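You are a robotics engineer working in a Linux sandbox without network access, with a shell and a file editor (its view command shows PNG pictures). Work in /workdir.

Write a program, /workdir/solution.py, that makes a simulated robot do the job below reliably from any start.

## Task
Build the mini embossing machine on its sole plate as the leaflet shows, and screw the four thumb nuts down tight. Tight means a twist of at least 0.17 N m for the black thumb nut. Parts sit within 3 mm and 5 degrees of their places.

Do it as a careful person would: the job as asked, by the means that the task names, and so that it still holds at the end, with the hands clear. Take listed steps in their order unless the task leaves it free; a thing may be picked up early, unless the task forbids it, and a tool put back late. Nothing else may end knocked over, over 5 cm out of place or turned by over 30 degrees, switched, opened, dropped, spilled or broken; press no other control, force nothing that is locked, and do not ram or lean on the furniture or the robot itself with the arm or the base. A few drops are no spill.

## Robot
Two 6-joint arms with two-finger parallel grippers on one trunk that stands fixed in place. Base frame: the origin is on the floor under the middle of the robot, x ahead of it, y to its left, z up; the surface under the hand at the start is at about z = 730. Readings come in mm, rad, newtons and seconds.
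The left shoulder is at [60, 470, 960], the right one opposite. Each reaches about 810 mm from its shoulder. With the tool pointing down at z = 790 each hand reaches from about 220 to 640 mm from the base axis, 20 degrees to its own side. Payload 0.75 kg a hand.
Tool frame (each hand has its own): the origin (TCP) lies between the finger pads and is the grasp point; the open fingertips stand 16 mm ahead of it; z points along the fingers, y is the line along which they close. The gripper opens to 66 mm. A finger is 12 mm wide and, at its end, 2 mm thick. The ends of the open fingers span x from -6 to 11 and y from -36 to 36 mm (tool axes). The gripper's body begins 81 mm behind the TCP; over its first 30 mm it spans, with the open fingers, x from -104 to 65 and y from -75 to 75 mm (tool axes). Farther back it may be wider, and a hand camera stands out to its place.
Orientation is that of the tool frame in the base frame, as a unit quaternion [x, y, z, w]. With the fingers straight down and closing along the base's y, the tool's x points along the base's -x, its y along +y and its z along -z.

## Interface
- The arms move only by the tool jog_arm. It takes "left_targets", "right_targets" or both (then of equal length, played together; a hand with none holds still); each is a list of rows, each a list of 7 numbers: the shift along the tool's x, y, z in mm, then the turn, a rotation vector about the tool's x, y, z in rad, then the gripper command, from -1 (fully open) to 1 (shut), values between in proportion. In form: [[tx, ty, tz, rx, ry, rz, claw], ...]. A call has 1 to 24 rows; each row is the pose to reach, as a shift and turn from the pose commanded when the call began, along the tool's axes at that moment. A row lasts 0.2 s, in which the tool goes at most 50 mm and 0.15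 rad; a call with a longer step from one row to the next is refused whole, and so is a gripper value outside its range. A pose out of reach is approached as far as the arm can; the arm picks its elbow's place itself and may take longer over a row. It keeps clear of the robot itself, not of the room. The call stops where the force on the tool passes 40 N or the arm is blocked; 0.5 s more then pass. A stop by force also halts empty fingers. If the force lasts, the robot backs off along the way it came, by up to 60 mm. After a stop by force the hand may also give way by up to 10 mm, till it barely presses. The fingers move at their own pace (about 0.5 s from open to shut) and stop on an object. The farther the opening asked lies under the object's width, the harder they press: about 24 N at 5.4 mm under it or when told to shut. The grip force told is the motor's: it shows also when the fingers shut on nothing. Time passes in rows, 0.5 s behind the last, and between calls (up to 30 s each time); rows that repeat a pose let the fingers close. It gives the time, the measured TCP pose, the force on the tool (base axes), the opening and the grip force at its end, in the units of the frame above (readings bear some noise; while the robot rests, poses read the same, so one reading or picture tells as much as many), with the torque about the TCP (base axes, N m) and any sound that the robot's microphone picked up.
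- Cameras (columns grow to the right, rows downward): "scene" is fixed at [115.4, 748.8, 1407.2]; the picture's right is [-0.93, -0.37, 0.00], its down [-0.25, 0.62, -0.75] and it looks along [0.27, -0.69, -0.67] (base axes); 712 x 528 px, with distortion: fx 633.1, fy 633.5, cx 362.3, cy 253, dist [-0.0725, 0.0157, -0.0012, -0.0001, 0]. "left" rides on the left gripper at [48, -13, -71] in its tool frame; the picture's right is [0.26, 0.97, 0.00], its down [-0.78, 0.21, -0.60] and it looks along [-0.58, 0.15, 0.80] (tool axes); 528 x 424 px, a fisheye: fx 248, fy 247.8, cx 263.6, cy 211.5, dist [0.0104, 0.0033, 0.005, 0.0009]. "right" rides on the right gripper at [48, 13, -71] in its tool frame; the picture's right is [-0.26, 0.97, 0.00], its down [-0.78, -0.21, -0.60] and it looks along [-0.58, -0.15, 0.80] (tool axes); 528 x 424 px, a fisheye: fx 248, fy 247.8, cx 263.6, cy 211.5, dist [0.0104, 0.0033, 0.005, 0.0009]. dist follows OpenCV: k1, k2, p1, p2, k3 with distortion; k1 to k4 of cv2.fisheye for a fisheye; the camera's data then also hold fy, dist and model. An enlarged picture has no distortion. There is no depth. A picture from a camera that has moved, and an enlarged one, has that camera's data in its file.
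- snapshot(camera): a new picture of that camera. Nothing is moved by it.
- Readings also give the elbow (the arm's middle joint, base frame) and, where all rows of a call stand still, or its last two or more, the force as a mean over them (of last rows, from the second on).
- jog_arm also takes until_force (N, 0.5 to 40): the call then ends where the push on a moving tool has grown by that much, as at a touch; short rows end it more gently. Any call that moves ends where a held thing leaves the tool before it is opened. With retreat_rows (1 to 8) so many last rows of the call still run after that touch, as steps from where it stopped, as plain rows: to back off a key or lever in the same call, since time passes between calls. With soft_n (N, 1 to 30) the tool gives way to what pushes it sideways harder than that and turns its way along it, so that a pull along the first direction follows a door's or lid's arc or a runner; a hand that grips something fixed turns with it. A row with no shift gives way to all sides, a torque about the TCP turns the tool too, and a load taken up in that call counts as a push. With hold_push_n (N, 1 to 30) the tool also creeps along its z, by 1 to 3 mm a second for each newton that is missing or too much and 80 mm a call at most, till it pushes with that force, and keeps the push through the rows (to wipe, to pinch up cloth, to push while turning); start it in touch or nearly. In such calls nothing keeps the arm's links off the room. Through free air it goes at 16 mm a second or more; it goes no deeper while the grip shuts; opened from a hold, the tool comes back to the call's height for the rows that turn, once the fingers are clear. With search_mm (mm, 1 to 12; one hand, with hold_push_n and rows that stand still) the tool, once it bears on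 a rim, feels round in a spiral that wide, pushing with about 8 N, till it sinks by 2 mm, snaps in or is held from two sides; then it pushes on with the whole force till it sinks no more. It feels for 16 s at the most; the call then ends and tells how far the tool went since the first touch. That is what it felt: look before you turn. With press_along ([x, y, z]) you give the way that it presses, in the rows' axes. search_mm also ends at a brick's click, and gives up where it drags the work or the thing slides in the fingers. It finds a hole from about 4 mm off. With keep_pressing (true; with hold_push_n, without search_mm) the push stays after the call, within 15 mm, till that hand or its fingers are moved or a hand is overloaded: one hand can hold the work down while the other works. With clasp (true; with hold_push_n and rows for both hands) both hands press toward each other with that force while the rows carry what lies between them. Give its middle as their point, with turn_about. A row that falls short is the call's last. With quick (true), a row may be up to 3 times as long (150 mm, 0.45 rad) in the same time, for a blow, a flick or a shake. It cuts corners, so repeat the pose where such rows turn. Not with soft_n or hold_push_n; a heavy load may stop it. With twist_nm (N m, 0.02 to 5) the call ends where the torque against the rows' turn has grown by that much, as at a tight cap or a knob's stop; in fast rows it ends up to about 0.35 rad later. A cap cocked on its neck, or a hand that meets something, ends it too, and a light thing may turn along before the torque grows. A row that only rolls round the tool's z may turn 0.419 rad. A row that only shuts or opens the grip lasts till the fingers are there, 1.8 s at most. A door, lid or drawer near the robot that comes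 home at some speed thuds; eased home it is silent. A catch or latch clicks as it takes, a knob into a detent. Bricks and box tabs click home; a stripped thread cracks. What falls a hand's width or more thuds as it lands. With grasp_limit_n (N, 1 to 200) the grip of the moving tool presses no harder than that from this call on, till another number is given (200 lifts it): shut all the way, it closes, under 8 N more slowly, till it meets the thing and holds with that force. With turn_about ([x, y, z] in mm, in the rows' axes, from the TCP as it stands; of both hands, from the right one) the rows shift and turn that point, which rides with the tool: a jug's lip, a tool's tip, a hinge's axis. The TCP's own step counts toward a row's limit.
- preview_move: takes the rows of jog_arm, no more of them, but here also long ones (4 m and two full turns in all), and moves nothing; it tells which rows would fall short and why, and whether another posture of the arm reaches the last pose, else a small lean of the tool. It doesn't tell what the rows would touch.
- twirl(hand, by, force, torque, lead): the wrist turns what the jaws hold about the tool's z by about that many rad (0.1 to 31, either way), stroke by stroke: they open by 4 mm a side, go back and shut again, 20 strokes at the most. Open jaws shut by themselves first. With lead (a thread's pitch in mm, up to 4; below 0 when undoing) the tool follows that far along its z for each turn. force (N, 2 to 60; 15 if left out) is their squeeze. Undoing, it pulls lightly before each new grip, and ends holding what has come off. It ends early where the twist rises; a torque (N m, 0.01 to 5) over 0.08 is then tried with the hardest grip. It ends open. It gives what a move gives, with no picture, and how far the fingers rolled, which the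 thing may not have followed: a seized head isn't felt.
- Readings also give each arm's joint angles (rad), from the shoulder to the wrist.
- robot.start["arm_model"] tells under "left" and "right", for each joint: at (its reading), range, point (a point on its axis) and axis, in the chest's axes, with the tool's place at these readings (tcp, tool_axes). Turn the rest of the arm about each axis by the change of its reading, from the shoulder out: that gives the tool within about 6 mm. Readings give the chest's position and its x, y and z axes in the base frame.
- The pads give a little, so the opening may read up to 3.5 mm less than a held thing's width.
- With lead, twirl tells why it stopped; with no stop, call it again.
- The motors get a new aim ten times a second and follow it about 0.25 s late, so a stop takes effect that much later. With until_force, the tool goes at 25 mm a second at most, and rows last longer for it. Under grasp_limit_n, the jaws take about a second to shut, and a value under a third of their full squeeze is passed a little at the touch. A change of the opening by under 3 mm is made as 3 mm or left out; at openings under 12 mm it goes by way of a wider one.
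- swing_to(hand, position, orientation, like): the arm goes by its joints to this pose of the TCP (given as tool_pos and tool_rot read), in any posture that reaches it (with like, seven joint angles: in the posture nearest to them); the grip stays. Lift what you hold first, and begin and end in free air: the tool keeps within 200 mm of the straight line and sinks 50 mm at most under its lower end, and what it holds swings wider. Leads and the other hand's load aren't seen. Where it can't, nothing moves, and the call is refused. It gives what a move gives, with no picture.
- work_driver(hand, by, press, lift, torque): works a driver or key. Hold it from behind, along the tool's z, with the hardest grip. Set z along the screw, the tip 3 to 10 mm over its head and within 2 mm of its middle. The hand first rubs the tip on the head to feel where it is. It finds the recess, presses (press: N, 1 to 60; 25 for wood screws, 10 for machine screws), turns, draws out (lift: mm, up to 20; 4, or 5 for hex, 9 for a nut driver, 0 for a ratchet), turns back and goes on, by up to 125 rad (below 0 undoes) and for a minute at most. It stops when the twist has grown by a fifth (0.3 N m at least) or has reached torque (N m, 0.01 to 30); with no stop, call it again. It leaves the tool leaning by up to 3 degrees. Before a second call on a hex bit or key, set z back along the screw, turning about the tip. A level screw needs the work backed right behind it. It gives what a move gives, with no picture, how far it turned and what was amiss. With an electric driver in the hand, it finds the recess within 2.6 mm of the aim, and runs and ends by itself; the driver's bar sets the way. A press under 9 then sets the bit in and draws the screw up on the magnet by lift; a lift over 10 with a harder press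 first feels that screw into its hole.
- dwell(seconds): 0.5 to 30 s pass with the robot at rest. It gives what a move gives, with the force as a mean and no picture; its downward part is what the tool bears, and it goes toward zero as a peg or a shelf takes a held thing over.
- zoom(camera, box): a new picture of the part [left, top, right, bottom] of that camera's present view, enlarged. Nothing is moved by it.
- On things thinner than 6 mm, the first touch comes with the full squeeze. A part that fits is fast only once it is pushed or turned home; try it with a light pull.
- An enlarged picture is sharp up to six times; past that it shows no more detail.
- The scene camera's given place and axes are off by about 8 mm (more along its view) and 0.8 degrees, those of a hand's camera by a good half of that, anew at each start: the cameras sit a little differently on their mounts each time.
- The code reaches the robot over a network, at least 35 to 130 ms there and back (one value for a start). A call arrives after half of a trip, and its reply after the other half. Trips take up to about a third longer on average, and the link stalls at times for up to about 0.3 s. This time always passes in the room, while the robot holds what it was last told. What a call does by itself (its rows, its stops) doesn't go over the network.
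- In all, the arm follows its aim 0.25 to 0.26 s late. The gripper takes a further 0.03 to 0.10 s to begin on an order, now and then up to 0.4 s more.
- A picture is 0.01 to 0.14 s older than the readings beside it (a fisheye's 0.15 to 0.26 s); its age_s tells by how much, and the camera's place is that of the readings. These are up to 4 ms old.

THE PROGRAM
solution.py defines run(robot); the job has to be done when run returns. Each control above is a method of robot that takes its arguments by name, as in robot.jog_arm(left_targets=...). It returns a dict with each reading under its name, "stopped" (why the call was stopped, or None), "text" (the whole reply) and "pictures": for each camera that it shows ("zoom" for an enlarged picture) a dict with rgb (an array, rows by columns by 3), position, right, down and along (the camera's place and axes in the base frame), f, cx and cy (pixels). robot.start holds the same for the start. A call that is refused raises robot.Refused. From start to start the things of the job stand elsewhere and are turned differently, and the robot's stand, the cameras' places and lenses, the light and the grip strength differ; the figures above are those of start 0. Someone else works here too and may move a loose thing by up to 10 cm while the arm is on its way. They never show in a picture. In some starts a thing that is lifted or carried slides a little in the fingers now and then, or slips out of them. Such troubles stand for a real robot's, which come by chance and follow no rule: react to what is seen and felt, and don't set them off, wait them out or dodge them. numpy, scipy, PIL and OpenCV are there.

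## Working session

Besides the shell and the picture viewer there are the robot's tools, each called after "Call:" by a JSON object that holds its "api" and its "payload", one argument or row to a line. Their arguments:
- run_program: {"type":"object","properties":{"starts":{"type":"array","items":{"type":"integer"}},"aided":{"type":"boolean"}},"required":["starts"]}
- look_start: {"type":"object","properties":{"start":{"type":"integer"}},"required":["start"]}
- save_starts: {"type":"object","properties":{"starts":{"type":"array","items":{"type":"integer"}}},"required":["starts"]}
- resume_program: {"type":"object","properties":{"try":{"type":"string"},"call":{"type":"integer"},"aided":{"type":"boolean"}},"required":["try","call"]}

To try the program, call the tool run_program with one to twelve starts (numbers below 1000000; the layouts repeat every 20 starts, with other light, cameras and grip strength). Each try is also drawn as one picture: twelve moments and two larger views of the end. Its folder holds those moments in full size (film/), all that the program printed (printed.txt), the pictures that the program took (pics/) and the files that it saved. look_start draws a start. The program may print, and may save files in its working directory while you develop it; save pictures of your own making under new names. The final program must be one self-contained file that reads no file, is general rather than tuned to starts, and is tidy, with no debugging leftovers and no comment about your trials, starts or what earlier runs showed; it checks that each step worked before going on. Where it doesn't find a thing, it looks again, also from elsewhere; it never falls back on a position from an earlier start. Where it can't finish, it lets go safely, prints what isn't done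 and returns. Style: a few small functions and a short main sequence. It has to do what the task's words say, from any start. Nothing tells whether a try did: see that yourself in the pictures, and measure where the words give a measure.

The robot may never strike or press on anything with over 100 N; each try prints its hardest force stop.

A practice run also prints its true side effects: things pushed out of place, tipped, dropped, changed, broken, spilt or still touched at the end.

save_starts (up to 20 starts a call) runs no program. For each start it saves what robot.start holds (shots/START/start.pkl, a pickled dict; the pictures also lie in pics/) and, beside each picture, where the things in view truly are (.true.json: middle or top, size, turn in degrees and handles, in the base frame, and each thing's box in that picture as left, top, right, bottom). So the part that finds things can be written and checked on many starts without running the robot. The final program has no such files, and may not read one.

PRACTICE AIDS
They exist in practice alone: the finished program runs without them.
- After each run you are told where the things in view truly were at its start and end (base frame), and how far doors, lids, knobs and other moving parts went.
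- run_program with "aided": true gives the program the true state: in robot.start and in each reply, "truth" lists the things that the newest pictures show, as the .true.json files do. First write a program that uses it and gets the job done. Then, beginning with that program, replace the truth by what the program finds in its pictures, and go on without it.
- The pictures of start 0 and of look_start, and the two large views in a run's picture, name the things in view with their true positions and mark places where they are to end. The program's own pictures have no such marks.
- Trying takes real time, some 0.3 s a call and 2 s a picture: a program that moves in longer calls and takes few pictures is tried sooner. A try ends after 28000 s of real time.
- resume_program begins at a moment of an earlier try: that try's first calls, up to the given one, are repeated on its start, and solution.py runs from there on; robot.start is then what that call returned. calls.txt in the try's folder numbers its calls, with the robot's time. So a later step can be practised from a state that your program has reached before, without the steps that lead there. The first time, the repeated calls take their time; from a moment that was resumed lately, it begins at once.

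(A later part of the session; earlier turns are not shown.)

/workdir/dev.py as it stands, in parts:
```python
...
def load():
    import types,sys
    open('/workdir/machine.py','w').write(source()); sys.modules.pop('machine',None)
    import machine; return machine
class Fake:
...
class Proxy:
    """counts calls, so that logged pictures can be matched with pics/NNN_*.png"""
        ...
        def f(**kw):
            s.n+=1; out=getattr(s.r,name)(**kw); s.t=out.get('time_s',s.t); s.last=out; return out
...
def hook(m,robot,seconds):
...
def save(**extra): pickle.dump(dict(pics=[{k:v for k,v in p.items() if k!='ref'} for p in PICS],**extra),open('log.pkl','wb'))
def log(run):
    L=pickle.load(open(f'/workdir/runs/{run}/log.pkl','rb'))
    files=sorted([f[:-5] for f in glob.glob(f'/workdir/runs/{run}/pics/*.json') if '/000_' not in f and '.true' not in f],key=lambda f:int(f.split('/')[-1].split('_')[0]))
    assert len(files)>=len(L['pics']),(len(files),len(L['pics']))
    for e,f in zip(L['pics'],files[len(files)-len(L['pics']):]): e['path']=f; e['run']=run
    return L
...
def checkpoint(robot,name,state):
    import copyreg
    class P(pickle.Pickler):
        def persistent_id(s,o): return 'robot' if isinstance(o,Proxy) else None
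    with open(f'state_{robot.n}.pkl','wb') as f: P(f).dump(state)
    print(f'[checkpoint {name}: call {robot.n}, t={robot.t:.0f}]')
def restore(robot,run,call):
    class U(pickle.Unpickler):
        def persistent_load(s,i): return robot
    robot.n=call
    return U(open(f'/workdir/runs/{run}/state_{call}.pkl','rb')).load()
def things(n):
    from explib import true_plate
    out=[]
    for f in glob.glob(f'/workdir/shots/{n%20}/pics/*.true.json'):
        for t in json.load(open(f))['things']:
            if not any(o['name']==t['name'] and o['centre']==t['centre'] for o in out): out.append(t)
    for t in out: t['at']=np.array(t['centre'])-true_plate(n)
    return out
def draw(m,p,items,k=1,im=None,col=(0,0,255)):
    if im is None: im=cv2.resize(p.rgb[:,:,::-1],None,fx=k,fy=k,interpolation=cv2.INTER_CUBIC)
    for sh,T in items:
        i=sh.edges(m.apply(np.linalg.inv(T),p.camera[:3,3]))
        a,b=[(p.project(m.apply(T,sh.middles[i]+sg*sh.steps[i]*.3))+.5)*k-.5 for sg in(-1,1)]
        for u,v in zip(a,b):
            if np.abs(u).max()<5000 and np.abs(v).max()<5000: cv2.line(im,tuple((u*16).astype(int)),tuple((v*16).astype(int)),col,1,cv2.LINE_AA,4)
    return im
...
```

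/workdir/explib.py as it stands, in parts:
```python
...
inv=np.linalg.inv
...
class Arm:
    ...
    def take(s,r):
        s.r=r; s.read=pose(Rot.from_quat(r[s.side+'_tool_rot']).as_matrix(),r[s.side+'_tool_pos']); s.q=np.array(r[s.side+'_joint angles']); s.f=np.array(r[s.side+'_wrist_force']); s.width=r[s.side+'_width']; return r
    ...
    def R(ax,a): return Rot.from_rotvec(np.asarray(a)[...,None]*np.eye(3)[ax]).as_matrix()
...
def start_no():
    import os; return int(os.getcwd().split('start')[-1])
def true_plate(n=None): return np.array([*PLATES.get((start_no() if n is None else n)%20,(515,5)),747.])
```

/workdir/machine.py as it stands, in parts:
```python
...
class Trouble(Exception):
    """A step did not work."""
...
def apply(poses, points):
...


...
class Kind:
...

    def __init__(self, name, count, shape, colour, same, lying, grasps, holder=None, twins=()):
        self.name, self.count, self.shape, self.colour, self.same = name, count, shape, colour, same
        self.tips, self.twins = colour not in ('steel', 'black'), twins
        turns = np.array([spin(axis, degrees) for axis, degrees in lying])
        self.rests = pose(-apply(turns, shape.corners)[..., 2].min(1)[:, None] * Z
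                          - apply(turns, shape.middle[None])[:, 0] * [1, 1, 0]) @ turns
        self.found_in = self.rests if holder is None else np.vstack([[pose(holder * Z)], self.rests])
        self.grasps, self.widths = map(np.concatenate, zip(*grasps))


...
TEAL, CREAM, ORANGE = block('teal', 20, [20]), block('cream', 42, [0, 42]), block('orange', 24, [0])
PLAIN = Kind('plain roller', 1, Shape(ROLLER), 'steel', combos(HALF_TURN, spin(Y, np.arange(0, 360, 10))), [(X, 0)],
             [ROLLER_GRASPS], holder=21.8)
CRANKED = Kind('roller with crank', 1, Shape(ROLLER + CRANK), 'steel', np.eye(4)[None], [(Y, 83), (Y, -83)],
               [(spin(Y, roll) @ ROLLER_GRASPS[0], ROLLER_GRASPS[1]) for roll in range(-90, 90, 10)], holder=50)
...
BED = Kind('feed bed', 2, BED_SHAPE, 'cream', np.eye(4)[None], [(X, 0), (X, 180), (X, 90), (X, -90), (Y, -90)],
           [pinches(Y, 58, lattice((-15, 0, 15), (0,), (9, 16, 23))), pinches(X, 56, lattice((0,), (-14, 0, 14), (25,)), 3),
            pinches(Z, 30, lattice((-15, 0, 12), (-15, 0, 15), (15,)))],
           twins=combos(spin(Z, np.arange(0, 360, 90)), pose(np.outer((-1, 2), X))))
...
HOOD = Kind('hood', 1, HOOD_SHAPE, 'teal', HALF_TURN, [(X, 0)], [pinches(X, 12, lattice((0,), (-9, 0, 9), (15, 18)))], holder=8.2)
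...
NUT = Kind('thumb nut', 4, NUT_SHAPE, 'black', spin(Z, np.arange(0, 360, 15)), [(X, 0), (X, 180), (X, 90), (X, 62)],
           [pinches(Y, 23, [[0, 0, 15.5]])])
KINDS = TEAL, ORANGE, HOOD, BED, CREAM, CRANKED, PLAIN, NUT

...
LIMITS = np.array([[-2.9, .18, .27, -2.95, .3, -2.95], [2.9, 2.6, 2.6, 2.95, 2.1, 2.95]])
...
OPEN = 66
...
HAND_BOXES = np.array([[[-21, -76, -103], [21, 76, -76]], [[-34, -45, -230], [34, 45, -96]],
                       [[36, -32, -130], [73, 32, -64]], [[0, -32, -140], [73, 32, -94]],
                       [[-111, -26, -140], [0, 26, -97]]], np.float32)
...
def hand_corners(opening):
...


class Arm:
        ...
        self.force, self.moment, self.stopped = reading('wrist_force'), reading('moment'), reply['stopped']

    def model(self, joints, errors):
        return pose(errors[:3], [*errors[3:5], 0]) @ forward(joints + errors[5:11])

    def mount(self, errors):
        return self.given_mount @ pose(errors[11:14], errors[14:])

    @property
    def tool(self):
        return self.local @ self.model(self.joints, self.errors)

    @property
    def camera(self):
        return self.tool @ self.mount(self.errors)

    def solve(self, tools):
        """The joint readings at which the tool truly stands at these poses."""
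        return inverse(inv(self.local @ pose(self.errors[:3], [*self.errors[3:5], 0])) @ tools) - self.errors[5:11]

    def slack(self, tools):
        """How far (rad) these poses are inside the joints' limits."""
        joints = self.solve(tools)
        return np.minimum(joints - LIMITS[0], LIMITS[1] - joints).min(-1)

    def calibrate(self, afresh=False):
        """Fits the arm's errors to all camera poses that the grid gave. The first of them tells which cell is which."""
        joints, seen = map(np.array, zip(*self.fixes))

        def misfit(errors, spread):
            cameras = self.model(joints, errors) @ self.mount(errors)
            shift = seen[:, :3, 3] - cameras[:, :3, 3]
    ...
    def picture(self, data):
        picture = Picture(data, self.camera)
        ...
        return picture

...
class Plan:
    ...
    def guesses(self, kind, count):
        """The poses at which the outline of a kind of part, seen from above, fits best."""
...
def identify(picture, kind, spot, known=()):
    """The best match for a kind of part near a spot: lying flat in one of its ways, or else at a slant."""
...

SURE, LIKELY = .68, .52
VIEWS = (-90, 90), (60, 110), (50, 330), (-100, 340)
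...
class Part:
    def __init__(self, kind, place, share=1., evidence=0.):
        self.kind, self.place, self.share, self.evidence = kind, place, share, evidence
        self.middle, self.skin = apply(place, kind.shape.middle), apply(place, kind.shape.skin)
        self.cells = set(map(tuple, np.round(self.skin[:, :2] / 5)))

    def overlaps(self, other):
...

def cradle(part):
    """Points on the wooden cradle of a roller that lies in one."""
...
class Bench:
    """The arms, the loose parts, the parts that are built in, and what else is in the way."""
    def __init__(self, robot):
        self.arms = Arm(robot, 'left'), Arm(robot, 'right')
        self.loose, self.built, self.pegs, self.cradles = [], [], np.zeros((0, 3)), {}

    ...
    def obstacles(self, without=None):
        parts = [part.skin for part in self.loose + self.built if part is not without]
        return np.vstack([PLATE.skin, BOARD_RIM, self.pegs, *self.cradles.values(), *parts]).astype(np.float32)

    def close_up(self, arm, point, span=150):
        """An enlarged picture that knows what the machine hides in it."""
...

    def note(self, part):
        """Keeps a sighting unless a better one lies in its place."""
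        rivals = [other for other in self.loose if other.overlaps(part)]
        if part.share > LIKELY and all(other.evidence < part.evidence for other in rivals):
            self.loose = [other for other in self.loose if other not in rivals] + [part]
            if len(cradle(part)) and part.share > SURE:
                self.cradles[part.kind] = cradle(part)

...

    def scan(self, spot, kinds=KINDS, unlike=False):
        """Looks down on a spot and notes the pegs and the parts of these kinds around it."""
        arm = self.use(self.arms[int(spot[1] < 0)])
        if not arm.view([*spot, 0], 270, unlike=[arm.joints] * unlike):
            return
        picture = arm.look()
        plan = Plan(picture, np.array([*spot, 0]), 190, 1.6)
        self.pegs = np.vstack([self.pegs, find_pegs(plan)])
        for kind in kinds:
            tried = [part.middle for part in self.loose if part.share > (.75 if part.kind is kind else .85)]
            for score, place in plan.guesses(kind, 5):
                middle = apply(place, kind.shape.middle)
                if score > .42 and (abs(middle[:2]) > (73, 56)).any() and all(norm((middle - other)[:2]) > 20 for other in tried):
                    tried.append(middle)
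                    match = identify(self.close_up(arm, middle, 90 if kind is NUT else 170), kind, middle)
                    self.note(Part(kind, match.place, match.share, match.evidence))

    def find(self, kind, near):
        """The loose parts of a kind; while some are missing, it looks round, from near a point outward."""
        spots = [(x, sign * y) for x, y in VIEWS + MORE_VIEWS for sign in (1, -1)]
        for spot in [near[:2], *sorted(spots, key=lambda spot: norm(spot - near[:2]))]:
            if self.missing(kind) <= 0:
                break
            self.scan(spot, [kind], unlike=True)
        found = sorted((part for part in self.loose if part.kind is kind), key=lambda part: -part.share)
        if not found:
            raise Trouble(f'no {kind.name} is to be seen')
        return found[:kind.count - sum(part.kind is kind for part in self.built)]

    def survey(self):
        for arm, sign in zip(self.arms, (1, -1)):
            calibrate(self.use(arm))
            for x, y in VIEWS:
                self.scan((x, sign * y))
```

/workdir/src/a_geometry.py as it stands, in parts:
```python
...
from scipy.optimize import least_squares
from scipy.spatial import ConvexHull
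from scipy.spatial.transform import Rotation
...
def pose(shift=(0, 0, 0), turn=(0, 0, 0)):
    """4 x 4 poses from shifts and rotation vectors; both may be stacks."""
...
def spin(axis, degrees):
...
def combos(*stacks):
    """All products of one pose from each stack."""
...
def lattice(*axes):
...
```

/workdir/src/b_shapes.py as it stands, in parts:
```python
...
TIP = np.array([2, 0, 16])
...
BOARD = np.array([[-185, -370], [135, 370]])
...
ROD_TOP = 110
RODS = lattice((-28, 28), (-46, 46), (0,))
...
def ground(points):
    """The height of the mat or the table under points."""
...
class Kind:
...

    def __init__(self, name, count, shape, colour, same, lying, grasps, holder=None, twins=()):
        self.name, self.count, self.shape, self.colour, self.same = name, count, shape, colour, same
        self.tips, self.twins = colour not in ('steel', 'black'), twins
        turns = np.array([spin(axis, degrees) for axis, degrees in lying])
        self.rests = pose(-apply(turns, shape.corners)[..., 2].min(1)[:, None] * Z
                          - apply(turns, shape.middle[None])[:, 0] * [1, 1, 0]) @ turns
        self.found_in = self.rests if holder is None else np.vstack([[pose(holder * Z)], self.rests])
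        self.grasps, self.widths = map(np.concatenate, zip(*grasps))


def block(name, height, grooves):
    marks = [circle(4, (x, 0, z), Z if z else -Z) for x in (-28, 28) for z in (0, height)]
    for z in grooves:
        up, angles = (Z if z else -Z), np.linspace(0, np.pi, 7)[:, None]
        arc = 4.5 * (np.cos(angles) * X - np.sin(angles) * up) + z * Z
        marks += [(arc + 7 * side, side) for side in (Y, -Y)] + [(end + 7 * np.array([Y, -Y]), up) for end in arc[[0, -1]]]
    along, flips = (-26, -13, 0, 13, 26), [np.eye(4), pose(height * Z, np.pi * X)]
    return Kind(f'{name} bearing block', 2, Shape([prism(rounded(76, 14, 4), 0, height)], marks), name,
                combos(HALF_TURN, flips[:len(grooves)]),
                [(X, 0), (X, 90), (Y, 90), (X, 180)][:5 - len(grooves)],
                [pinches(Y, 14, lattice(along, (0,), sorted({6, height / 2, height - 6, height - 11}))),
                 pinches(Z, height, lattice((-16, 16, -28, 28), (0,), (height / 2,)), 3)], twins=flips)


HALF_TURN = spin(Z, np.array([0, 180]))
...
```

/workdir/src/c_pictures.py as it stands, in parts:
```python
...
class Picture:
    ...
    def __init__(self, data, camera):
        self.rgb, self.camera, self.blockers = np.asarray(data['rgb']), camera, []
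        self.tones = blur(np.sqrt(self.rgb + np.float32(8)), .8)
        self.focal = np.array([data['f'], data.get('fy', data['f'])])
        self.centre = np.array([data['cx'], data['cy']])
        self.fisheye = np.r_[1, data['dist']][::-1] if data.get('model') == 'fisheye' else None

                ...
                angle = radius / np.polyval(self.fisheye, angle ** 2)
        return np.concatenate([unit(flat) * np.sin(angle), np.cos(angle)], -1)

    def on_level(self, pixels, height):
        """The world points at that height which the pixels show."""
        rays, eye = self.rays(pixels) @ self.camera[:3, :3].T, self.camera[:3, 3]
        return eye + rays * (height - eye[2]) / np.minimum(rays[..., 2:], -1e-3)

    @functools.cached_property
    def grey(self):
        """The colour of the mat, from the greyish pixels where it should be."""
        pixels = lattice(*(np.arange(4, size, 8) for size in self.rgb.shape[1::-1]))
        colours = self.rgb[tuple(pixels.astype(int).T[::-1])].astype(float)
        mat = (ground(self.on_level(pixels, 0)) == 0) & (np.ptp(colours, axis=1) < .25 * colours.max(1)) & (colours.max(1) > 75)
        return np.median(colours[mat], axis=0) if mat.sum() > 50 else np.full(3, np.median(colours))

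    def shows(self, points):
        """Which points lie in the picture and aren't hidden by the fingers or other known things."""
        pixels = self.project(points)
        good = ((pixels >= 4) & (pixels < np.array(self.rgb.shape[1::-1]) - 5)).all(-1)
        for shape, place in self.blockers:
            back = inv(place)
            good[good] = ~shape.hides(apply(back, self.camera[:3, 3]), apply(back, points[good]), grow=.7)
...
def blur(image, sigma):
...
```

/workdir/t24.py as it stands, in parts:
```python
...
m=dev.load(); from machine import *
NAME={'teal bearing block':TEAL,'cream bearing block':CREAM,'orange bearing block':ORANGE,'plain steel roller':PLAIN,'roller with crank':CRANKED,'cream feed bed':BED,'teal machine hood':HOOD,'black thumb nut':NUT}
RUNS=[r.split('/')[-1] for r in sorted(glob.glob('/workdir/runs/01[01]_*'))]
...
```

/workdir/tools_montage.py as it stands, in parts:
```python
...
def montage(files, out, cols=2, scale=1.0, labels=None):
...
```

View /workdir/tmp/m.png

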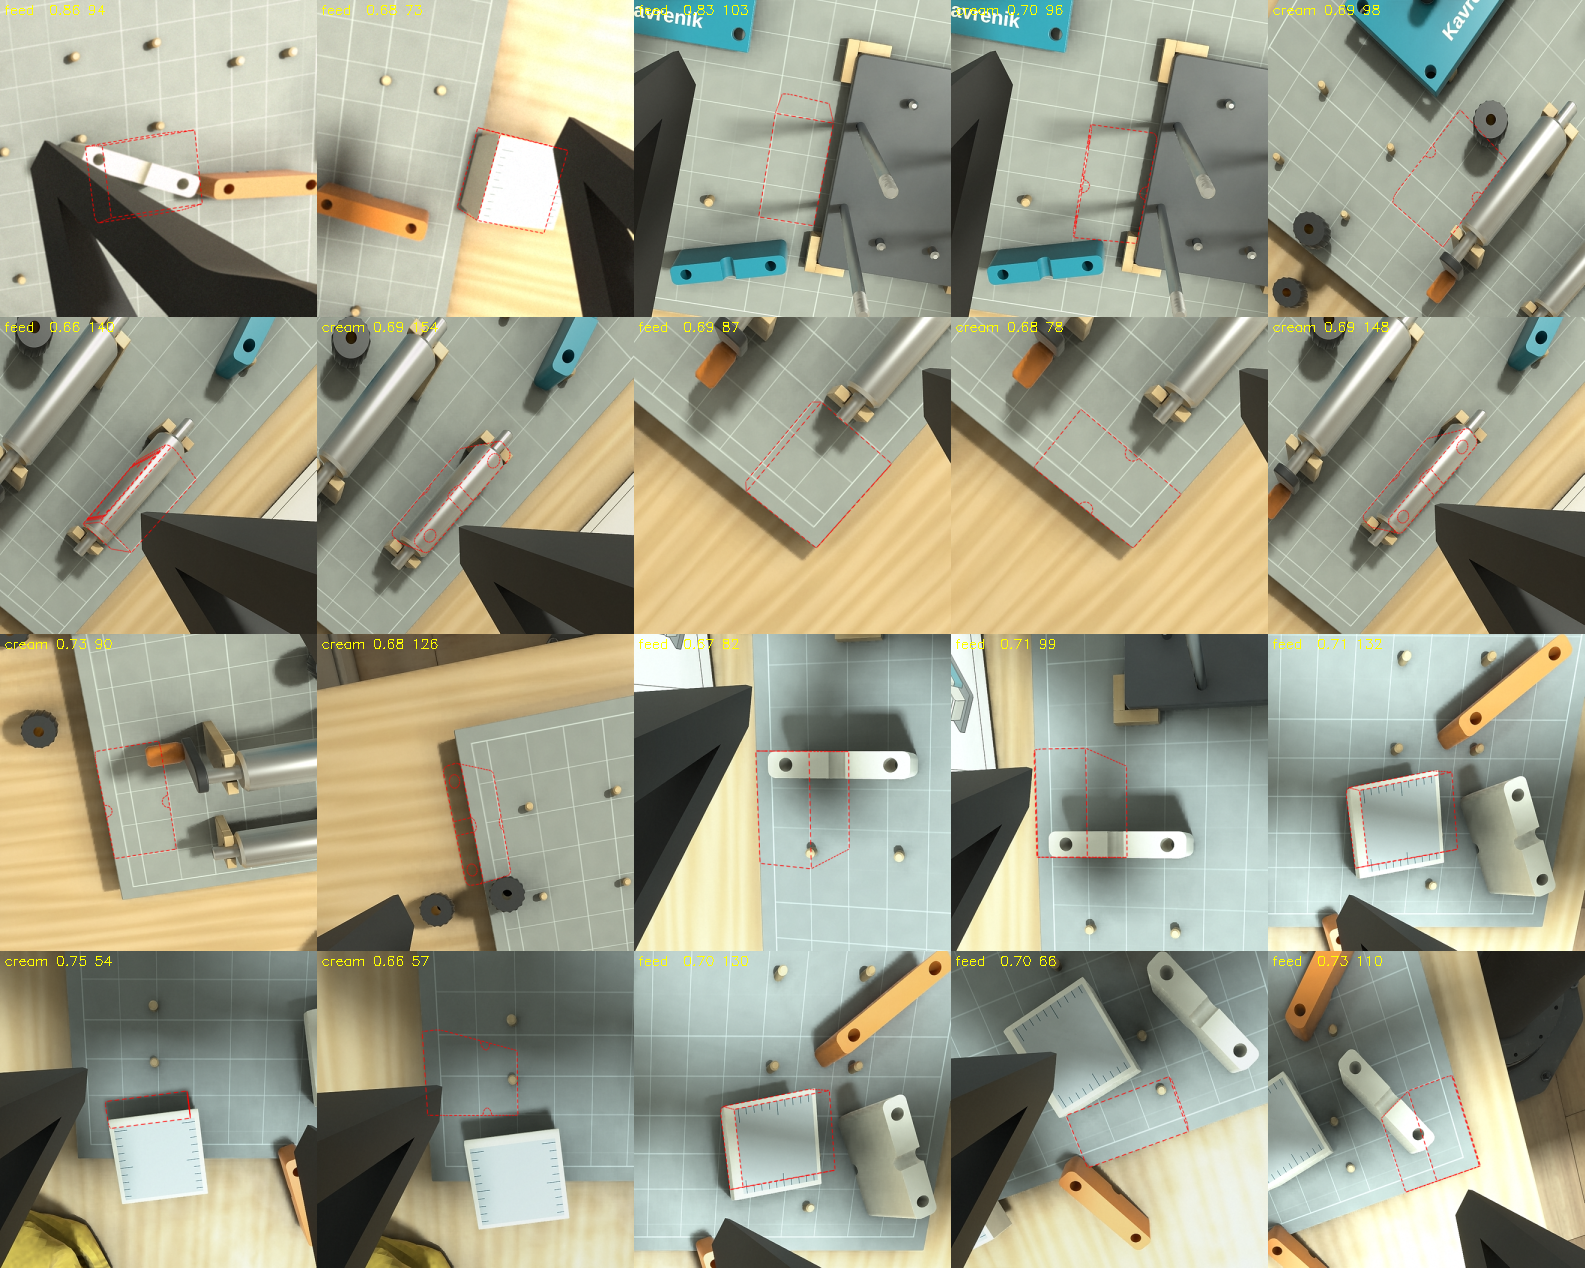

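```bash
cd /workdir && export OPENBLAS_NUM_THREADS=1 && python3 - <<'E'
s=open('src/c_pictures.py').read()
s=s.replace("""        self.tones = blur(np.sqrt(self.rgb + np.float32(8)), .8)
""","")
s=s.replace("""    @functools.cached_property
    def grey(self):""","""    @functools.cached_property
    def tones(self):
        \"\"\"The picture without its thin bright lines.\"\"\"
        return blur(cv2.morphologyEx(blur(np.sqrt(self.rgb + np.float32(8)), .6), cv2.MORPH_OPEN, np.ones((5, 5))), .6)

    @functools.cached_property
    def grey(self):""")
open('src/c_pictures.py','w').write(s)
E
cat > t34.py <<'E'
from t24 import *
from tools_montage import montage
ims=[];lab=[];S=[]
for n in (0,4):
    L=dev.log(f'018_start{n}'); tr=[t for t in dev.things(n) if t['name'] in NAME]
    for e in L['pics'][::2]:
        if 'zoom' not in e['file']: continue
        p=dev.picture(m,e); spot=p.on_level(np.array([264.,264]),15)
        for k in (BED,CREAM):
            r=identify(p,k,spot)
            if any(norm((t['at']-apply(r.place,k.shape.middle))[:2])<25 and NAME[t['name']] is k for t in tr): continue
            S.append(r.share)
            if r.share>.58: ims.append(dev.draw(m,p,[(k.shape,r.place)])); lab.append(f'{k.name[:5]} {r.share:.2f} {r.evidence:.0f}')
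print(len(ims),np.percentile(S,[50,75,90,100])); montage(ims[:10],'tmp/m.png',5,.6,lab)
E
(python3 t26.py 0 2 & sleep 3; python3 t26.py 1 2; wait); python3 t27.py; python3 t34.py
```

```text
time each 0.351609982252121
time each 0.34008422644451414
teal bearing block 38 good 37 share [0.69 0.85 0.9 ] err [0.93 1.81] bias [ 0.18 -0.18 -0.2 ] bad shares [0.56]
orange bearing block 41 good 41 share [0.53 0.8  0.92] err [0.82 1.41] bias [-0.07  0.26  0.2 ] bad shares []
hood 24 good 24 share [0.61 0.69 0.88] err [1.54 3.41] bias [ 0.87  0.27 -1.62] bad shares []
feed bed 39 good 38 share [0.69 0.7  0.87] err [0.93 1.87] bias [-0.09  0.09  0.11] bad shares [0.62]
cream bearing block 42 good 41 share [0.71 0.75 0.87] err [1.06 1.82] bias [-0.36  0.31  0.46] bad shares [0.86]
roller with crank 38 good 38 share [0.49 0.63 0.76] err [1.31 1.96] bias [ 0.77 -0.83  0.6 ] bad shares []
plain roller 26 good 25 share [0.54 0.63 0.71] err [0.96 1.42] bias [ 0.34 -0.7  -0.21] bad shares [0.69]
thumb nut 91 good 91 share [0.62 0.78 0.85] err [1.53 2.65] bias [ 1.32 -0.24  0.44] bad shares []
12 [0.41 0.49 0.55 0.73]
```

View /workdir/tmp/m.png

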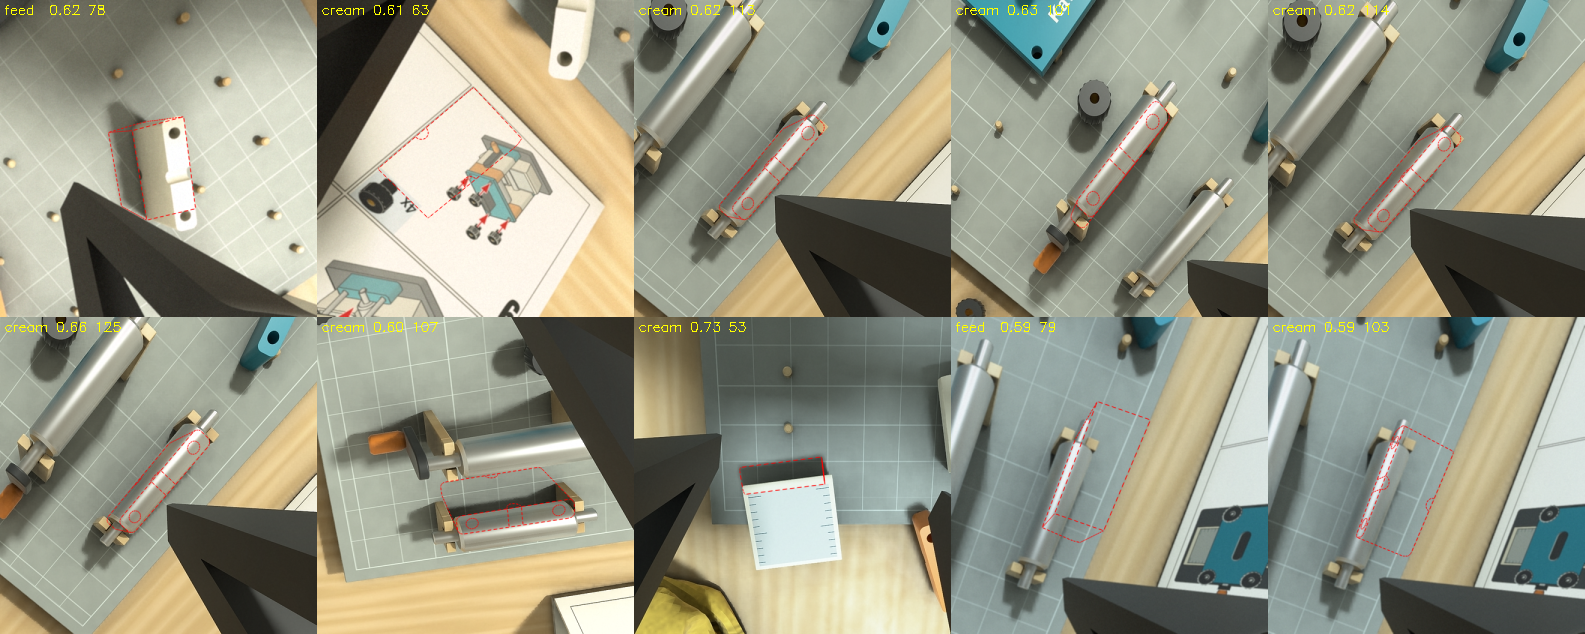

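```bash
cd /workdir && export OPENBLAS_NUM_THREADS=1 && python3 - <<'E'
s=open('src/g_bench.py').read()
s=s.replace("SURE, LIKELY = .68, .52","CLEAR, SURE, LIKELY = .76, .63, .5")
s=s.replace("""share=1., evidence=0.):
        self.kind, self.place, self.share, self.evidence = kind, place, share, evidence""","""share=1.):
        self.kind, self.place, self.share = kind, place, share""")
s=s.replace("self.loose, self.built, self.pegs, self.cradles = [], [], np.zeros((0, 3)), {}","self.sightings, self.built, self.pegs, self.cradles = [], [], np.zeros((0, 3)), np.zeros((0, 3))")
s=s.replace("*self.cradles.values(), *parts]","self.cradles, *parts]")
a=s.index("    def note(self"); b=s.index("    def scan(")
s=s[:a]+'''    @property
    def loose(self):
        """The best sightings that go together. The roller with the crank comes first, as it holds the plain one's shape."""
        ranked, parts = sorted(self.sightings, key=lambda part: -part.share), []
        for part in [part for part in ranked if part.kind is CRANKED][:1] + ranked:
            if sum(other.kind is part.kind for other in parts + self.built) < part.kind.count and not any(map(part.overlaps, parts)):
                parts.append(part)
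        return parts

    def forget(self, part):
        self.sightings = [other for other in self.sightings if not other.overlaps(part)]

    def missing(self, kind, share=SURE):
        return kind.count - sum(part.kind is kind and part.share > share for part in self.loose + self.built)

'''+s[b:]
a=s.index("        for kind in kinds:\n"); b=s.index("    def find(")
s=s[:a]+'''        for kind in kinds:
            tried = [part for part in self.loose if part.share > CLEAR and part.kind is not PLAIN]
            for score, place in plan.guesses(kind, 5) if self.missing(kind, CLEAR) else ():
                guess = Part(kind, place)
                if score > .44 and (abs(guess.middle[:2]) > (73, 56)).any() and not any(map(guess.overlaps, tried)):
                    match = identify(self.close_up(arm, guess.middle, 90 if kind is NUT else 170), kind, guess.middle)
                    tried.append(guess)
                    if match.share > LIKELY:
                        self.sightings.append(Part(kind, match.place, match.share))

'''+s[b:]
a=s.index("        found = sorted((part for part in self.loose if part.kind is kind)"); b=s.index("    def survey(")
s=s[:a]+'''        found = [part for part in self.loose if part.kind is kind]
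        if not found:
            raise Trouble(f'no {kind.name} is to be seen')
        return found

'''+s[b:]
s=s.replace("if self.missing(kind) <= 0:","if not self.missing(kind):")
s+='''        for kind in KINDS:
            doubtful = min(self.loose, key=lambda part: (part.kind is not kind, part.share), default=None)
            self.find(kind, doubtful.middle if doubtful else 0 * X)
        self.cradles = np.vstack([cradle(part) for part in self.loose])
'''
open('src/g_bench.py','w').write(s)
s=open('src/b_shapes.py').read()
s=s.replace("KINDS = TEAL, ORANGE, HOOD, BED, CREAM, CRANKED, PLAIN, NUT","KINDS = HOOD, TEAL, ORANGE, NUT, CRANKED, PLAIN, BED, CREAM")
s=s.replace("""    def __init__(self, name, count, shape""","""    def __reduce__(self): return [k for k, v in globals().items() if v is self and k.isupper()][0]  # DEV

    def __init__(self, name, count, shape""")
open('src/b_shapes.py','w').write(s)
E
cat > devrun.py <<'E'
"""helpers for dev solutions"""
import sys,os,time,traceback
import dev,machine as m,numpy as np
from machine import *
from explib import start_no
NAME={'teal bearing block':TEAL,'cream bearing block':CREAM,'orange bearing block':ORANGE,'plain steel roller':PLAIN,'roller with crank':CRANKED,'cream feed bed':BED,'teal machine hood':HOOD,'black thumb nut':NUT}
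def guarded(f,seconds=1500):
    def run(robot):
        robot=dev.hook(m,robot,seconds); t0=time.time(); dev.LOGF=open('log.txt','w',buffering=1); dev.ROBOT=robot
        try: f(robot)
        except BaseException as e:
            dev.LOGF.write(traceback.format_exc()); print('EXC',repr(e)[:150])
        finally:
            dev.save(); print('real',round(time.time()-t0),'cpu',round(time.process_time()))
    return run
def compare(b,n):
    out=[]; tr=[t for t in dev.things(n) if t['name'] in NAME]
    for p in b.loose:
        c=[t for t in tr if NAME[t['name']] is p.kind]; tilt=np.degrees(np.arccos(p.place[2,2].clip(-1,1)))
        if not c: continue
        t=min(c,key=lambda t:norm(t['at']-p.middle)); d=norm(t['at']-p.middle)
        if d>4 or p.share<.68 or min(abs(tilt-t['tilt']),abs(180-tilt-t['tilt']) if p.kind in(CREAM,) else 99)>7 and p.kind is not PLAIN: out.append(f'{p.kind.name[:6]} {p.share:.2f} d{d:.0f} tilt {tilt:.0f}/{t["tilt"]}')
    return len(b.loose),out
E
cat > solution.py <<'E'
import sys,os; os.environ['OPENBLAS_NUM_THREADS']='1'; sys.path.insert(0,'/workdir')
from devrun import *
@guarded
def run(robot):
    b=Bench(robot); b.survey(); dev.checkpoint(robot,'surveyed',b); print(*compare(b,start_no()))
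E
python3 dev.py
```

```text
(no output)
```

Call:
{"api": "run_program", "payload": {
  "starts": [0,1]
}}

```text
start 0: the program ran to its end; ended at 110 s after 110 calls; force stops 0; side effects: none; picture: runs/019_start0/film.png
truly, at the start (base frame, mm): teal bearing block middle [291.0, 74.0, 757.0], turned -5.0 degrees; teal bearing block middle [495.0, -109.0, 757.0], turned 16.0 degrees; cream bearing block middle [515.0, 108.0, 768.0], turned -50.0 degrees; cream bearing block middle [379.0, 214.0, 768.0], turned 155.0 degrees; orange bearing block middle [530.0, 201.0, 759.0], turned -26.0 degrees; orange bearing block middle [409.0, 311.0, 759.0], turned -7.0 degrees; plain steel roller middle [506.0, -245.0, 769.0], turned -90.0 degrees; roller with crank middle [435.0, -261.0, 780.0], turned -90.0 degrees; cream feed bed middle [537.0, 308.0, 762.0], turned -135.0 degrees; cream feed bed middle [372.0, 404.0, 754.0], turned 86.0 degrees; teal machine hood middle [315.0, -170.0, 768.0], turned -90.0 degrees; black thumb nut middle [342.0, -401.0, 740.0], turned 149.0 degrees; black thumb nut middle [410.0, -397.0, 740.0], turned 100.0 degrees; black thumb nut middle [394.0, -214.0, 757.0], turned -91.0 degrees; black thumb nut middle [338.0, -349.0, 757.0], turned 78.0 degrees; sole plate middle [415.0, 5.0, 802.0], turned -90.0 degrees
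truly, at the end (base frame, mm): teal bearing block middle [291.0, 74.0, 757.0], turned -5.0 degrees; teal bearing block middle [495.0, -109.0, 757.0], turned 16.0 degrees; cream bearing block middle [515.0, 108.0, 768.0], turned -50.0 degrees; cream bearing block middle [379.0, 214.0, 768.0], turned 155.0 degrees; orange bearing block middle [530.0, 201.0, 759.0], turned -26.0 degrees; orange bearing block middle [409.0, 311.0, 759.0], turned -7.0 degrees; plain steel roller middle [506.0, -245.0, 769.0], turned -90.0 degrees; roller with crank middle [435.0, -261.0, 780.0], turned -90.0 degrees; cream feed bed middle [537.0, 308.0, 762.0], turned -135.0 degrees; cream feed bed middle [372.0, 404.0, 754.0], turned 86.0 degrees; teal machine hood middle [315.0, -170.0, 768.0], turned -90.0 degrees; black thumb nut middle [342.0, -401.0, 740.0], turned 149.0 degrees; black thumb nut middle [410.0, -397.0, 740.0], turned 100.0 degrees; black thumb nut middle [394.0, -214.0, 757.0], turned -91.0 degrees; black thumb nut middle [338.0, -349.0, 757.0], turned 78.0 degrees; yellow t-shirt middle [585.0, 516.0, 758.0], its own corners (two of the hem, then the upper outer ends) [[648.0, 498.0, 732.0], [619.0, 585.0, 732.0], [589.0, 612.0, 731.0], [629.0, 434.0, 731.0]], the middle of its top edge [485.0, 537.0, 732.0], 21% lying open
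[checkpoint surveyed: call 110, t=109]
15 []
real 120 cpu 33

start 1: the program ran to its end; ended at 141 s after 174 calls; force stops 0; side effects: none; picture: runs/019_start1/film.png
truly, at the start (base frame, mm): teal bearing block middle [364.0, 160.0, 757.0], turned 112.0 degrees; teal bearing block middle [627.0, 9.0, 757.0], turned 166.0 degrees; cream bearing block middle [590.0, 85.0, 768.0], turned 96.0 degrees; cream bearing block middle [492.0, 221.0, 768.0], turned -51.0 degrees; orange bearing block middle [516.0, 375.0, 756.0], turned -1.0 degrees; orange bearing block middle [418.0, 283.0, 759.0], turned 89.0 degrees; plain steel roller middle [606.0, -245.0, 769.0], turned -90.0 degrees; roller with crank middle [535.0, -261.0, 780.0], turned -90.0 degrees; cream feed bed middle [631.0, 280.0, 762.0], turned 7.0 degrees; cream feed bed middle [407.0, 397.0, 753.0], turned -3.0 degrees; teal machine hood middle [415.0, -170.0, 768.0], turned -90.0 degrees; black thumb nut middle [495.0, -315.0, 757.0], turned -13.0 degrees; black thumb nut middle [541.0, -382.0, 742.0], turned 155.0 degrees; black thumb nut middle [490.0, -360.0, 757.0], turned 96.0 degrees; black thumb nut middle [439.0, -412.0, 740.0], turned 173.0 degrees; embossing machine board middle [490.0, 5.0, 764.0], turned -90.0 degrees
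truly, at the end (base frame, mm): teal bearing block middle [364.0, 160.0, 757.0], turned 112.0 degrees; teal bearing block middle [627.0, 9.0, 757.0], turned 166.0 degrees; cream bearing block middle [590.0, 85.0, 768.0], turned 96.0 degrees; cream bearing block middle [492.0, 221.0, 768.0], turned -51.0 degrees; orange bearing block middle [516.0, 375.0, 756.0], turned -1.0 degrees; orange bearing block middle [418.0, 283.0, 759.0], turned 89.0 degrees; plain steel roller middle [606.0, -245.0, 769.0], turned -90.0 degrees; roller with crank middle [535.0, -261.0, 780.0], turned -90.0 degrees; cream feed bed middle [631.0, 280.0, 762.0], turned 7.0 degrees; cream feed bed middle [407.0, 397.0, 753.0], turned -3.0 degrees; teal machine hood middle [415.0, -170.0, 768.0], turned -90.0 degrees; black thumb nut middle [495.0, -315.0, 757.0], turned -13.0 degrees; black thumb nut middle [541.0, -382.0, 742.0], turned 155.0 degrees; black thumb nut middle [490.0, -360.0, 757.0], turned 96.0 degrees; black thumb nut middle [439.0, -412.0, 740.0], turned 173.0 degrees; yellow t-shirt middle [685.0, 516.0, 758.0], its own corners (two of the hem, then the upper outer ends) [[748.0, 498.0, 732.0], [719.0, 585.0, 732.0], [689.0, 612.0, 731.0], [729.0, 434.0, 731.0]], the middle of its top edge [585.0, 537.0, 732.0], 21% lying open
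[checkpoint surveyed: call 174, t=140]
15 ['feed b 0.64 d152 tilt 86/0']
real 185 cpu 57
```

```bash
cd /workdir && export OPENBLAS_NUM_THREADS=1 && cat > src/h_planning.py <<'E'


# ---------------------------------------------------------------- planning

SPARE_TO_TAKE, SPARE_TO_LEAVE = 14, 7
EXTRA_MOVE = 4
FIRST_TURN = 90
Move = collections.namedtuple('Move', 'arm grasp width target seat')


def clearance(tool, opening, points):
    """How far the hand is from the nearest of the points; below zero where it meets them."""
    local = apply(inv(tool).astype(np.float32), points)
    x, y, back = abs(local[:, 0] - TIP[0]), abs(local[:, 1]) - opening / 2, TIP[2] - local[:, 2]
    fingers = np.max([-back, x - np.minimum(4.5 + .35 * back, 29), .115 * back - y, y - np.minimum(2 + .49 * back, 28.5)], 0)
    body = local[back > 65]
    return min(fingers.min(initial=99), np.maximum(HAND_BOXES[:, :1] - body, body - HAND_BOXES[:, 1:]).max(2).min(initial=99))


def awkwardness(arm, ways):
    """What it costs an arm to take its tool through a few poses, for many such ways at once."""
    joints = arm.solve(ways)
    slack = np.minimum(joints - LIMITS[0], LIMITS[1] - joints).min((0, -1))
    smooth = abs(np.diff(joints, axis=0)).max((0, -1)) < 1.2
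    return np.where(smooth & (slack > 0), .15 / (slack.clip(0) + .05), np.inf)


class Placement:
    """A place for a part, as poses that all do, with what each grasp costs each arm in each of them.
    The ways are the poses that the part must also be able to take. Obstacles are checked only on demand."""

    def __init__(self, arms, kind, ways, grasps, openings, obstacles, toll=0, seats=None):
        self.kind, self.poses, self.seats = kind, ways[0], seats
        self.grasps, self.openings = grasps, np.minimum(openings, OPEN)
        self.obstacles = obstacles[norm(obstacles[:, :2] - self.poses[:, :2, 3].mean(0), axis=1) < 280]
        self.backdrop = max(158, apply(self.poses[0], kind.shape.corners)[:, 0].max() + 15)
        heights = np.einsum('nj,gjk->gnk', self.poses[:, 2], grasps)
        g, n = np.nonzero(heights[..., 2] < .05)
        heights = heights[g, n]
        lowest = (heights[:, :3] @ hand_corners(self.openings.min()).T).min(1) + heights[:, 3]
        g, n, heights = (column[lowest > ground(self.poses[:, :3, 3]).min() + 1] for column in (g, n, heights))
        posture = 3 * (1 + heights[:, 2]) + .5 * (-heights[:, 0]).clip(0) + np.broadcast_to(toll, len(self.poses))[n]
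        self.costs = np.full((len(arms), len(grasps), len(self.poses)), np.inf, np.float32)
        tools = np.array(ways)[:, n] @ grasps[g]
        self.costs[:, g, n] = [awkwardness(arm, tools) + posture for arm in arms]
        self.best, self.checked = self.costs.min(2), np.zeros(self.costs.shape[1:], bool)

    def check(self, arm, g):
        """Makes sure that an arm's cost of a grasp takes in the obstacles. Gives the index of its pose, and whether it was new."""
        new = False
        while np.isfinite(self.costs[arm, g].min()) and not self.checked[g, n := self.costs[arm, g].argmin()]:
            tool = self.poses[n] @ self.grasps[g]
            corners = apply(tool, hand_corners(self.openings[g]))
            room = min((corners[:, 2] - ground(corners)).min() * 1.5, (self.backdrop + .3 * corners[:, 2] - corners[:, 0]).min(), 12)
            if room > 1:
                room = min(room, clearance(tool, self.openings[g], self.obstacles[self.obstacles[:, 2] > corners[:, 2].min() - 10]))
            self.costs[:, g, n] += 8 / (room + 1) - 8 / 13 if room > 1 else np.inf
            self.checked[g, n], self.best[:, g], new = True, self.costs[:, g].min(1), True
        return self.costs[arm, g].argmin(), new


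def resting(arms, kind, place, grasps, openings, obstacles, toll=0):
    poses = place @ kind.same
    rise = max(50, ROD_TOP + 10 - place[2, 3]) if (abs(place[:2, 3]) < (73, 56)).all() else 50
    return Placement(arms, kind, [poses, pose(rise * Z) @ poses], grasps, openings, obstacles, toll)


def entry_height(kind):
    """The height from which a part goes straight down to its seat."""
    return ROD_TOP + 10 + 11 * (kind.colour == 'steel')


def seated(arms, kind, seats, grasps, widths, obstacles):
    """Seats in the machine. Where the hand can't go all the way, the part may be let go a little higher."""
    lifts = [lift for lift in kind.lifts if not lift or seats[0][2, 3] + lift < ROD_TOP - 10]
    if kind is NUT:
        lifts = [ROD_TOP - 1 - seats[0][2, 3]]
    poses = combos(pose(np.outer(lifts, Z)), seats, kind.same)
    ways = [poses, pose((entry_height(kind) - poses[:, 2, 3:]) * Z) @ poses]
    if kind is NUT:
        ways += [poses @ spin(Z, -FIRST_TURN * share) for share in (.5, 1)]
    toll = np.repeat(np.array(lifts) / max(kind.lifts) * 4, len(poses) // len(lifts))
    return Placement(arms, kind, ways, grasps, widths + SPARE_TO_LEAVE, obstacles, toll,
                     seats=np.array(seats)[np.arange(len(poses)) // len(kind.same) % len(seats)])


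def stopovers(arms, kind, grasps, widths, obstacles):
    """Free places on the mat in front of the plate, where a part can be set down and taken anew."""
    tree, spots = KDTree(obstacles[obstacles[:, 2] > 1, :2]), lattice(range(-145, -115, 7), range(-140, 141, 10), (0,))
    room, found = tree.query(spots[:, :2])[0].clip(max=60) - abs(spots[:, 1]) / 10, []
    for _ in range(2):
        spot = spots[room.argmax()]
        room[norm(spots - spot, axis=1) < 50] = -np.inf
        for rest, yaw in itertools.product(kind.rests, range(0, 360 if len(kind.same) == 1 else 180, 22)):
            place = pose(spot, np.radians(yaw) * Z) @ rest
            skin = apply(place, kind.shape.skin)
            if tree.query(skin[:, :2])[0].min() > 10:
                found.append(resting(arms, kind, place, grasps, widths + SPARE_TO_TAKE, obstacles, toll=2 * (skin[:, 2].max() > 60)))
    return found


def route(start, goal, stops, tolls):
    """The cheapest way from one placement to another, by two stops at most: its cost, and its first arm, grasp and placement."""
    places = [goal, *stops]
    for _ in range(400):
        costs = np.array([place.best for place in places]) + tolls
        onward = [np.r_[0, np.full(len(stops), np.inf)]]
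        for _ in range(2):
            arriving = (costs + onward[-1][:, None, None]).min(0)
            onward.append(np.r_[0, (costs[1:] + arriving).min((1, 2)) + EXTRA_MOVE])
        here, leaving, legs, new = start, start.best + tolls, [], False
        for rest in onward[::-1]:
            totals = (leaving + costs + rest[:, None, None]).reshape(len(places), -1)
            k = totals.min(1).argmin()
            if not np.isfinite(totals[k].min()):
                return np.inf, None, None, None
            options = [divmod(index, tolls.size) for index in np.argsort(totals[k])[:25]]
            legs.append((totals[k].min(), *options[0], places[k]))
            new |= any([place.check(*option)[1] for option in options for place in (here, places[k])])
            here, leaving = places[k], costs[k]
            if here is goal:
                break
        if not new:
            return legs[0]
    return np.inf, None, None, None


def plan_move(bench, part, seats):
    """The next move that brings a part toward one of its seats, or None."""
    kind, obstacles = part.kind, bench.obstacles(without=part)
    grasps, widths, tolls = usable_grasps(kind)
    start = resting(bench.arms, kind, part.place, grasps, widths + SPARE_TO_TAKE, obstacles)
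    goal = seated(bench.arms, kind, seats, grasps, widths, obstacles)
    cost, arm, g, place = route(start, goal, [], tolls)
    if cost > 2 * EXTRA_MOVE:
        cost, arm, g, place = route(start, goal, stopovers(bench.arms, kind, grasps, widths, obstacles), tolls)
    if place is None:
        return None
    first, last = start.check(arm, g)[0], place.check(arm, g)[0]
    turn = kind.same[first]
    move = Move(bench.arms[arm], turn @ grasps[g], widths[g], place.poses[last] @ inv(turn), place.seats[last] if place is goal else None)
    bench.cost = cost  # DEV
    return move


@functools.cache
def usable_grasps(kind):
    """The grasps in which only the pads touch the part, their widths, and a toll for being off its middle."""
    skin, pads = kind.shape.skin.astype(np.float32), apply(kind.grasps, (TIP - 5 * Z)[None])[:, 0]
    good = np.array([clearance(grasp, min(width + 8, OPEN), skin) > 2.5 for grasp, width in zip(kind.grasps, kind.widths)])
    tolls = (norm(pads - kind.shape.middle * (kind is not CRANKED), axis=1) / 40) ** 2
    return kind.grasps[good], kind.widths[good], tolls[good]
E
python3 - <<'E'
s=open('src/a_geometry.py').read()
s=s.replace("from scipy.spatial import ConvexHull","from scipy.spatial import ConvexHull, KDTree")
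open('src/a_geometry.py','w').write(s)
s=open('src/b_shapes.py').read()
s=s.replace("holder=None, twins=()):","lifts=(0, 3, 6), holder=None, twins=()):")
s=s.replace("self.tips, self.twins = colour not in ('steel', 'black'), twins","self.tips, self.lifts, self.twins = colour not in ('steel', 'black'), lifts, twins")
s=s.replace("3)], twins=flips)","3)],\n                lifts=(0, 6, 12, 20, 30, 42, 56, 70), twins=flips)")
s+='''LEAFLET = ((TEAL, pose([(0, 46, 10), (0, -46, 10)])), (PLAIN, pose([(0, 0, 30)])), (BED, combos(HALF_TURN, pose((40, 0, 10)))),
           (CREAM, pose([(0, 46, 30), (0, -46, 30)])), (CRANKED, pose([(0, 0, 72)])), (ORANGE, pose([(0, 46, 72), (0, -46, 72)])),
           (HOOD, pose([(0, 0, 96)])), (NUT, pose(RODS + 102 * Z)))
'''
open('src/b_shapes.py','w').write(s)
E
cat > t35.py <<'E'
"""offline feasibility on true layouts"""
import dev; m=dev.load()
from devrun import *
from explib import true_plate
import re,glob,pickle
def bench(n):
    b=Bench(dev.Fake(n))
    for a in b.arms: a.errors[:3]=a.shoulder-true_plate(n)
    for t in dev.things(n):
        if t['name'] not in NAME: continue
        k=NAME[t['name']]; at=t['at'].copy(); R=spin(Z,t['yaw']+90); tilt=t['tilt']
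        if k is PLAIN: pass
        elif k is NUT or tilt>60: R=R@spin(X,tilt)
        elif tilt>2:
            inside=np.r_[at[:2]-BOARD[0],BOARD[1]-at[:2]]; R=spin([-Y,X,Y,-X][inside.argmin()],tilt)@R
        p=Part(k,pose(at)@R@pose(-k.shape.middle),.9)
        if not any(q.kind is k and norm(q.middle-p.middle)<10 for q in b.sightings): b.sightings.append(p)
    b.cradles=np.vstack([cradle(p) for p in b.loose]); b.pegs=dev.restore(dev.Proxy(type('R',(),dict(start=None,Refused=None))),'019_start0',110).pegs
    return b
def lean(T): return np.degrees(np.arccos(-T[2,2]))
if __name__=='__main__':
  for n in map(int,sys.argv[1:]):
    b=bench(n); out=[]; t0=time.time()
    for kind,seats in LEAFLET:
        seats=list(seats)
        for part in sorted([p for p in b.loose if p.kind is kind],key=lambda p:-abs(p.middle[1])):
            s=''
            for i in range(4):
                mv=plan_move(b,part,seats)
                if mv is None: s+=' FAIL'; break
                if i==0: s+=f'{kind.name[:2]}{b.cost:.0f}'
                s+=f' {mv.arm.side[0].upper()}{mv.width:.0f}:{lean(part.place@mv.grasp):.0f}>{lean(mv.target@mv.grasp):.0f}'
                b.forget(part)
                if mv.seat is not None:
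                    lift=mv.target[2,3]-mv.seat[2,3]
                    if kind is not NUT and abs(mv.target[2,2])>.9 and lift>0 and mv.target[2,2]>0: s+=f'^{lift:.0f}'
                    b.built.append(Part(kind,mv.seat)); seats=[x for x in seats if not np.allclose(x,mv.seat)]; break
                part=Part(kind,mv.target,.9); b.sightings.append(part)
                if part.skin[:,2].max()>60: s+='E'
            out.append(s if s[0]!=' ' else kind.name[:2]+s)
    print(n,len(b.built),f'{time.time()-t0:.0f}s',' | '.join(out),flush=True)
E
timeout 550 python3 t35.py 0 1
```

```text
0 15 10s te2 R14:8>8^12 | te2 L14:0>0^6 | pl2 R22:15>15 | fe3 L58:25>15 | fe14 L56:0>0 L56:8>8^6 | cr1 L14:8>8 | cr3 L14:15>15 | ro1 R22:8>8 | or1 L14:8>8^6 | or3 L14:22>22^12 | ho1 R12:8>8 | th6 R23:8>8 | th6 R23:8>7 | th6 R23:22>22 | th8 R23:30>30
1 10 6s te2 L14:15>15^12 | te FAIL | pl4 R22:10>50 | fe2 L58:43>15 | fe FAIL | cr1 L14:23>23 | cr FAIL | ro2 R22:25>25 | or2 L14:1>23^6 | or4 L14:45>45 | ho2 R12:30>30 | th FAIL | th FAIL | th6 R23:15>15 | th7 R23:30>30
```

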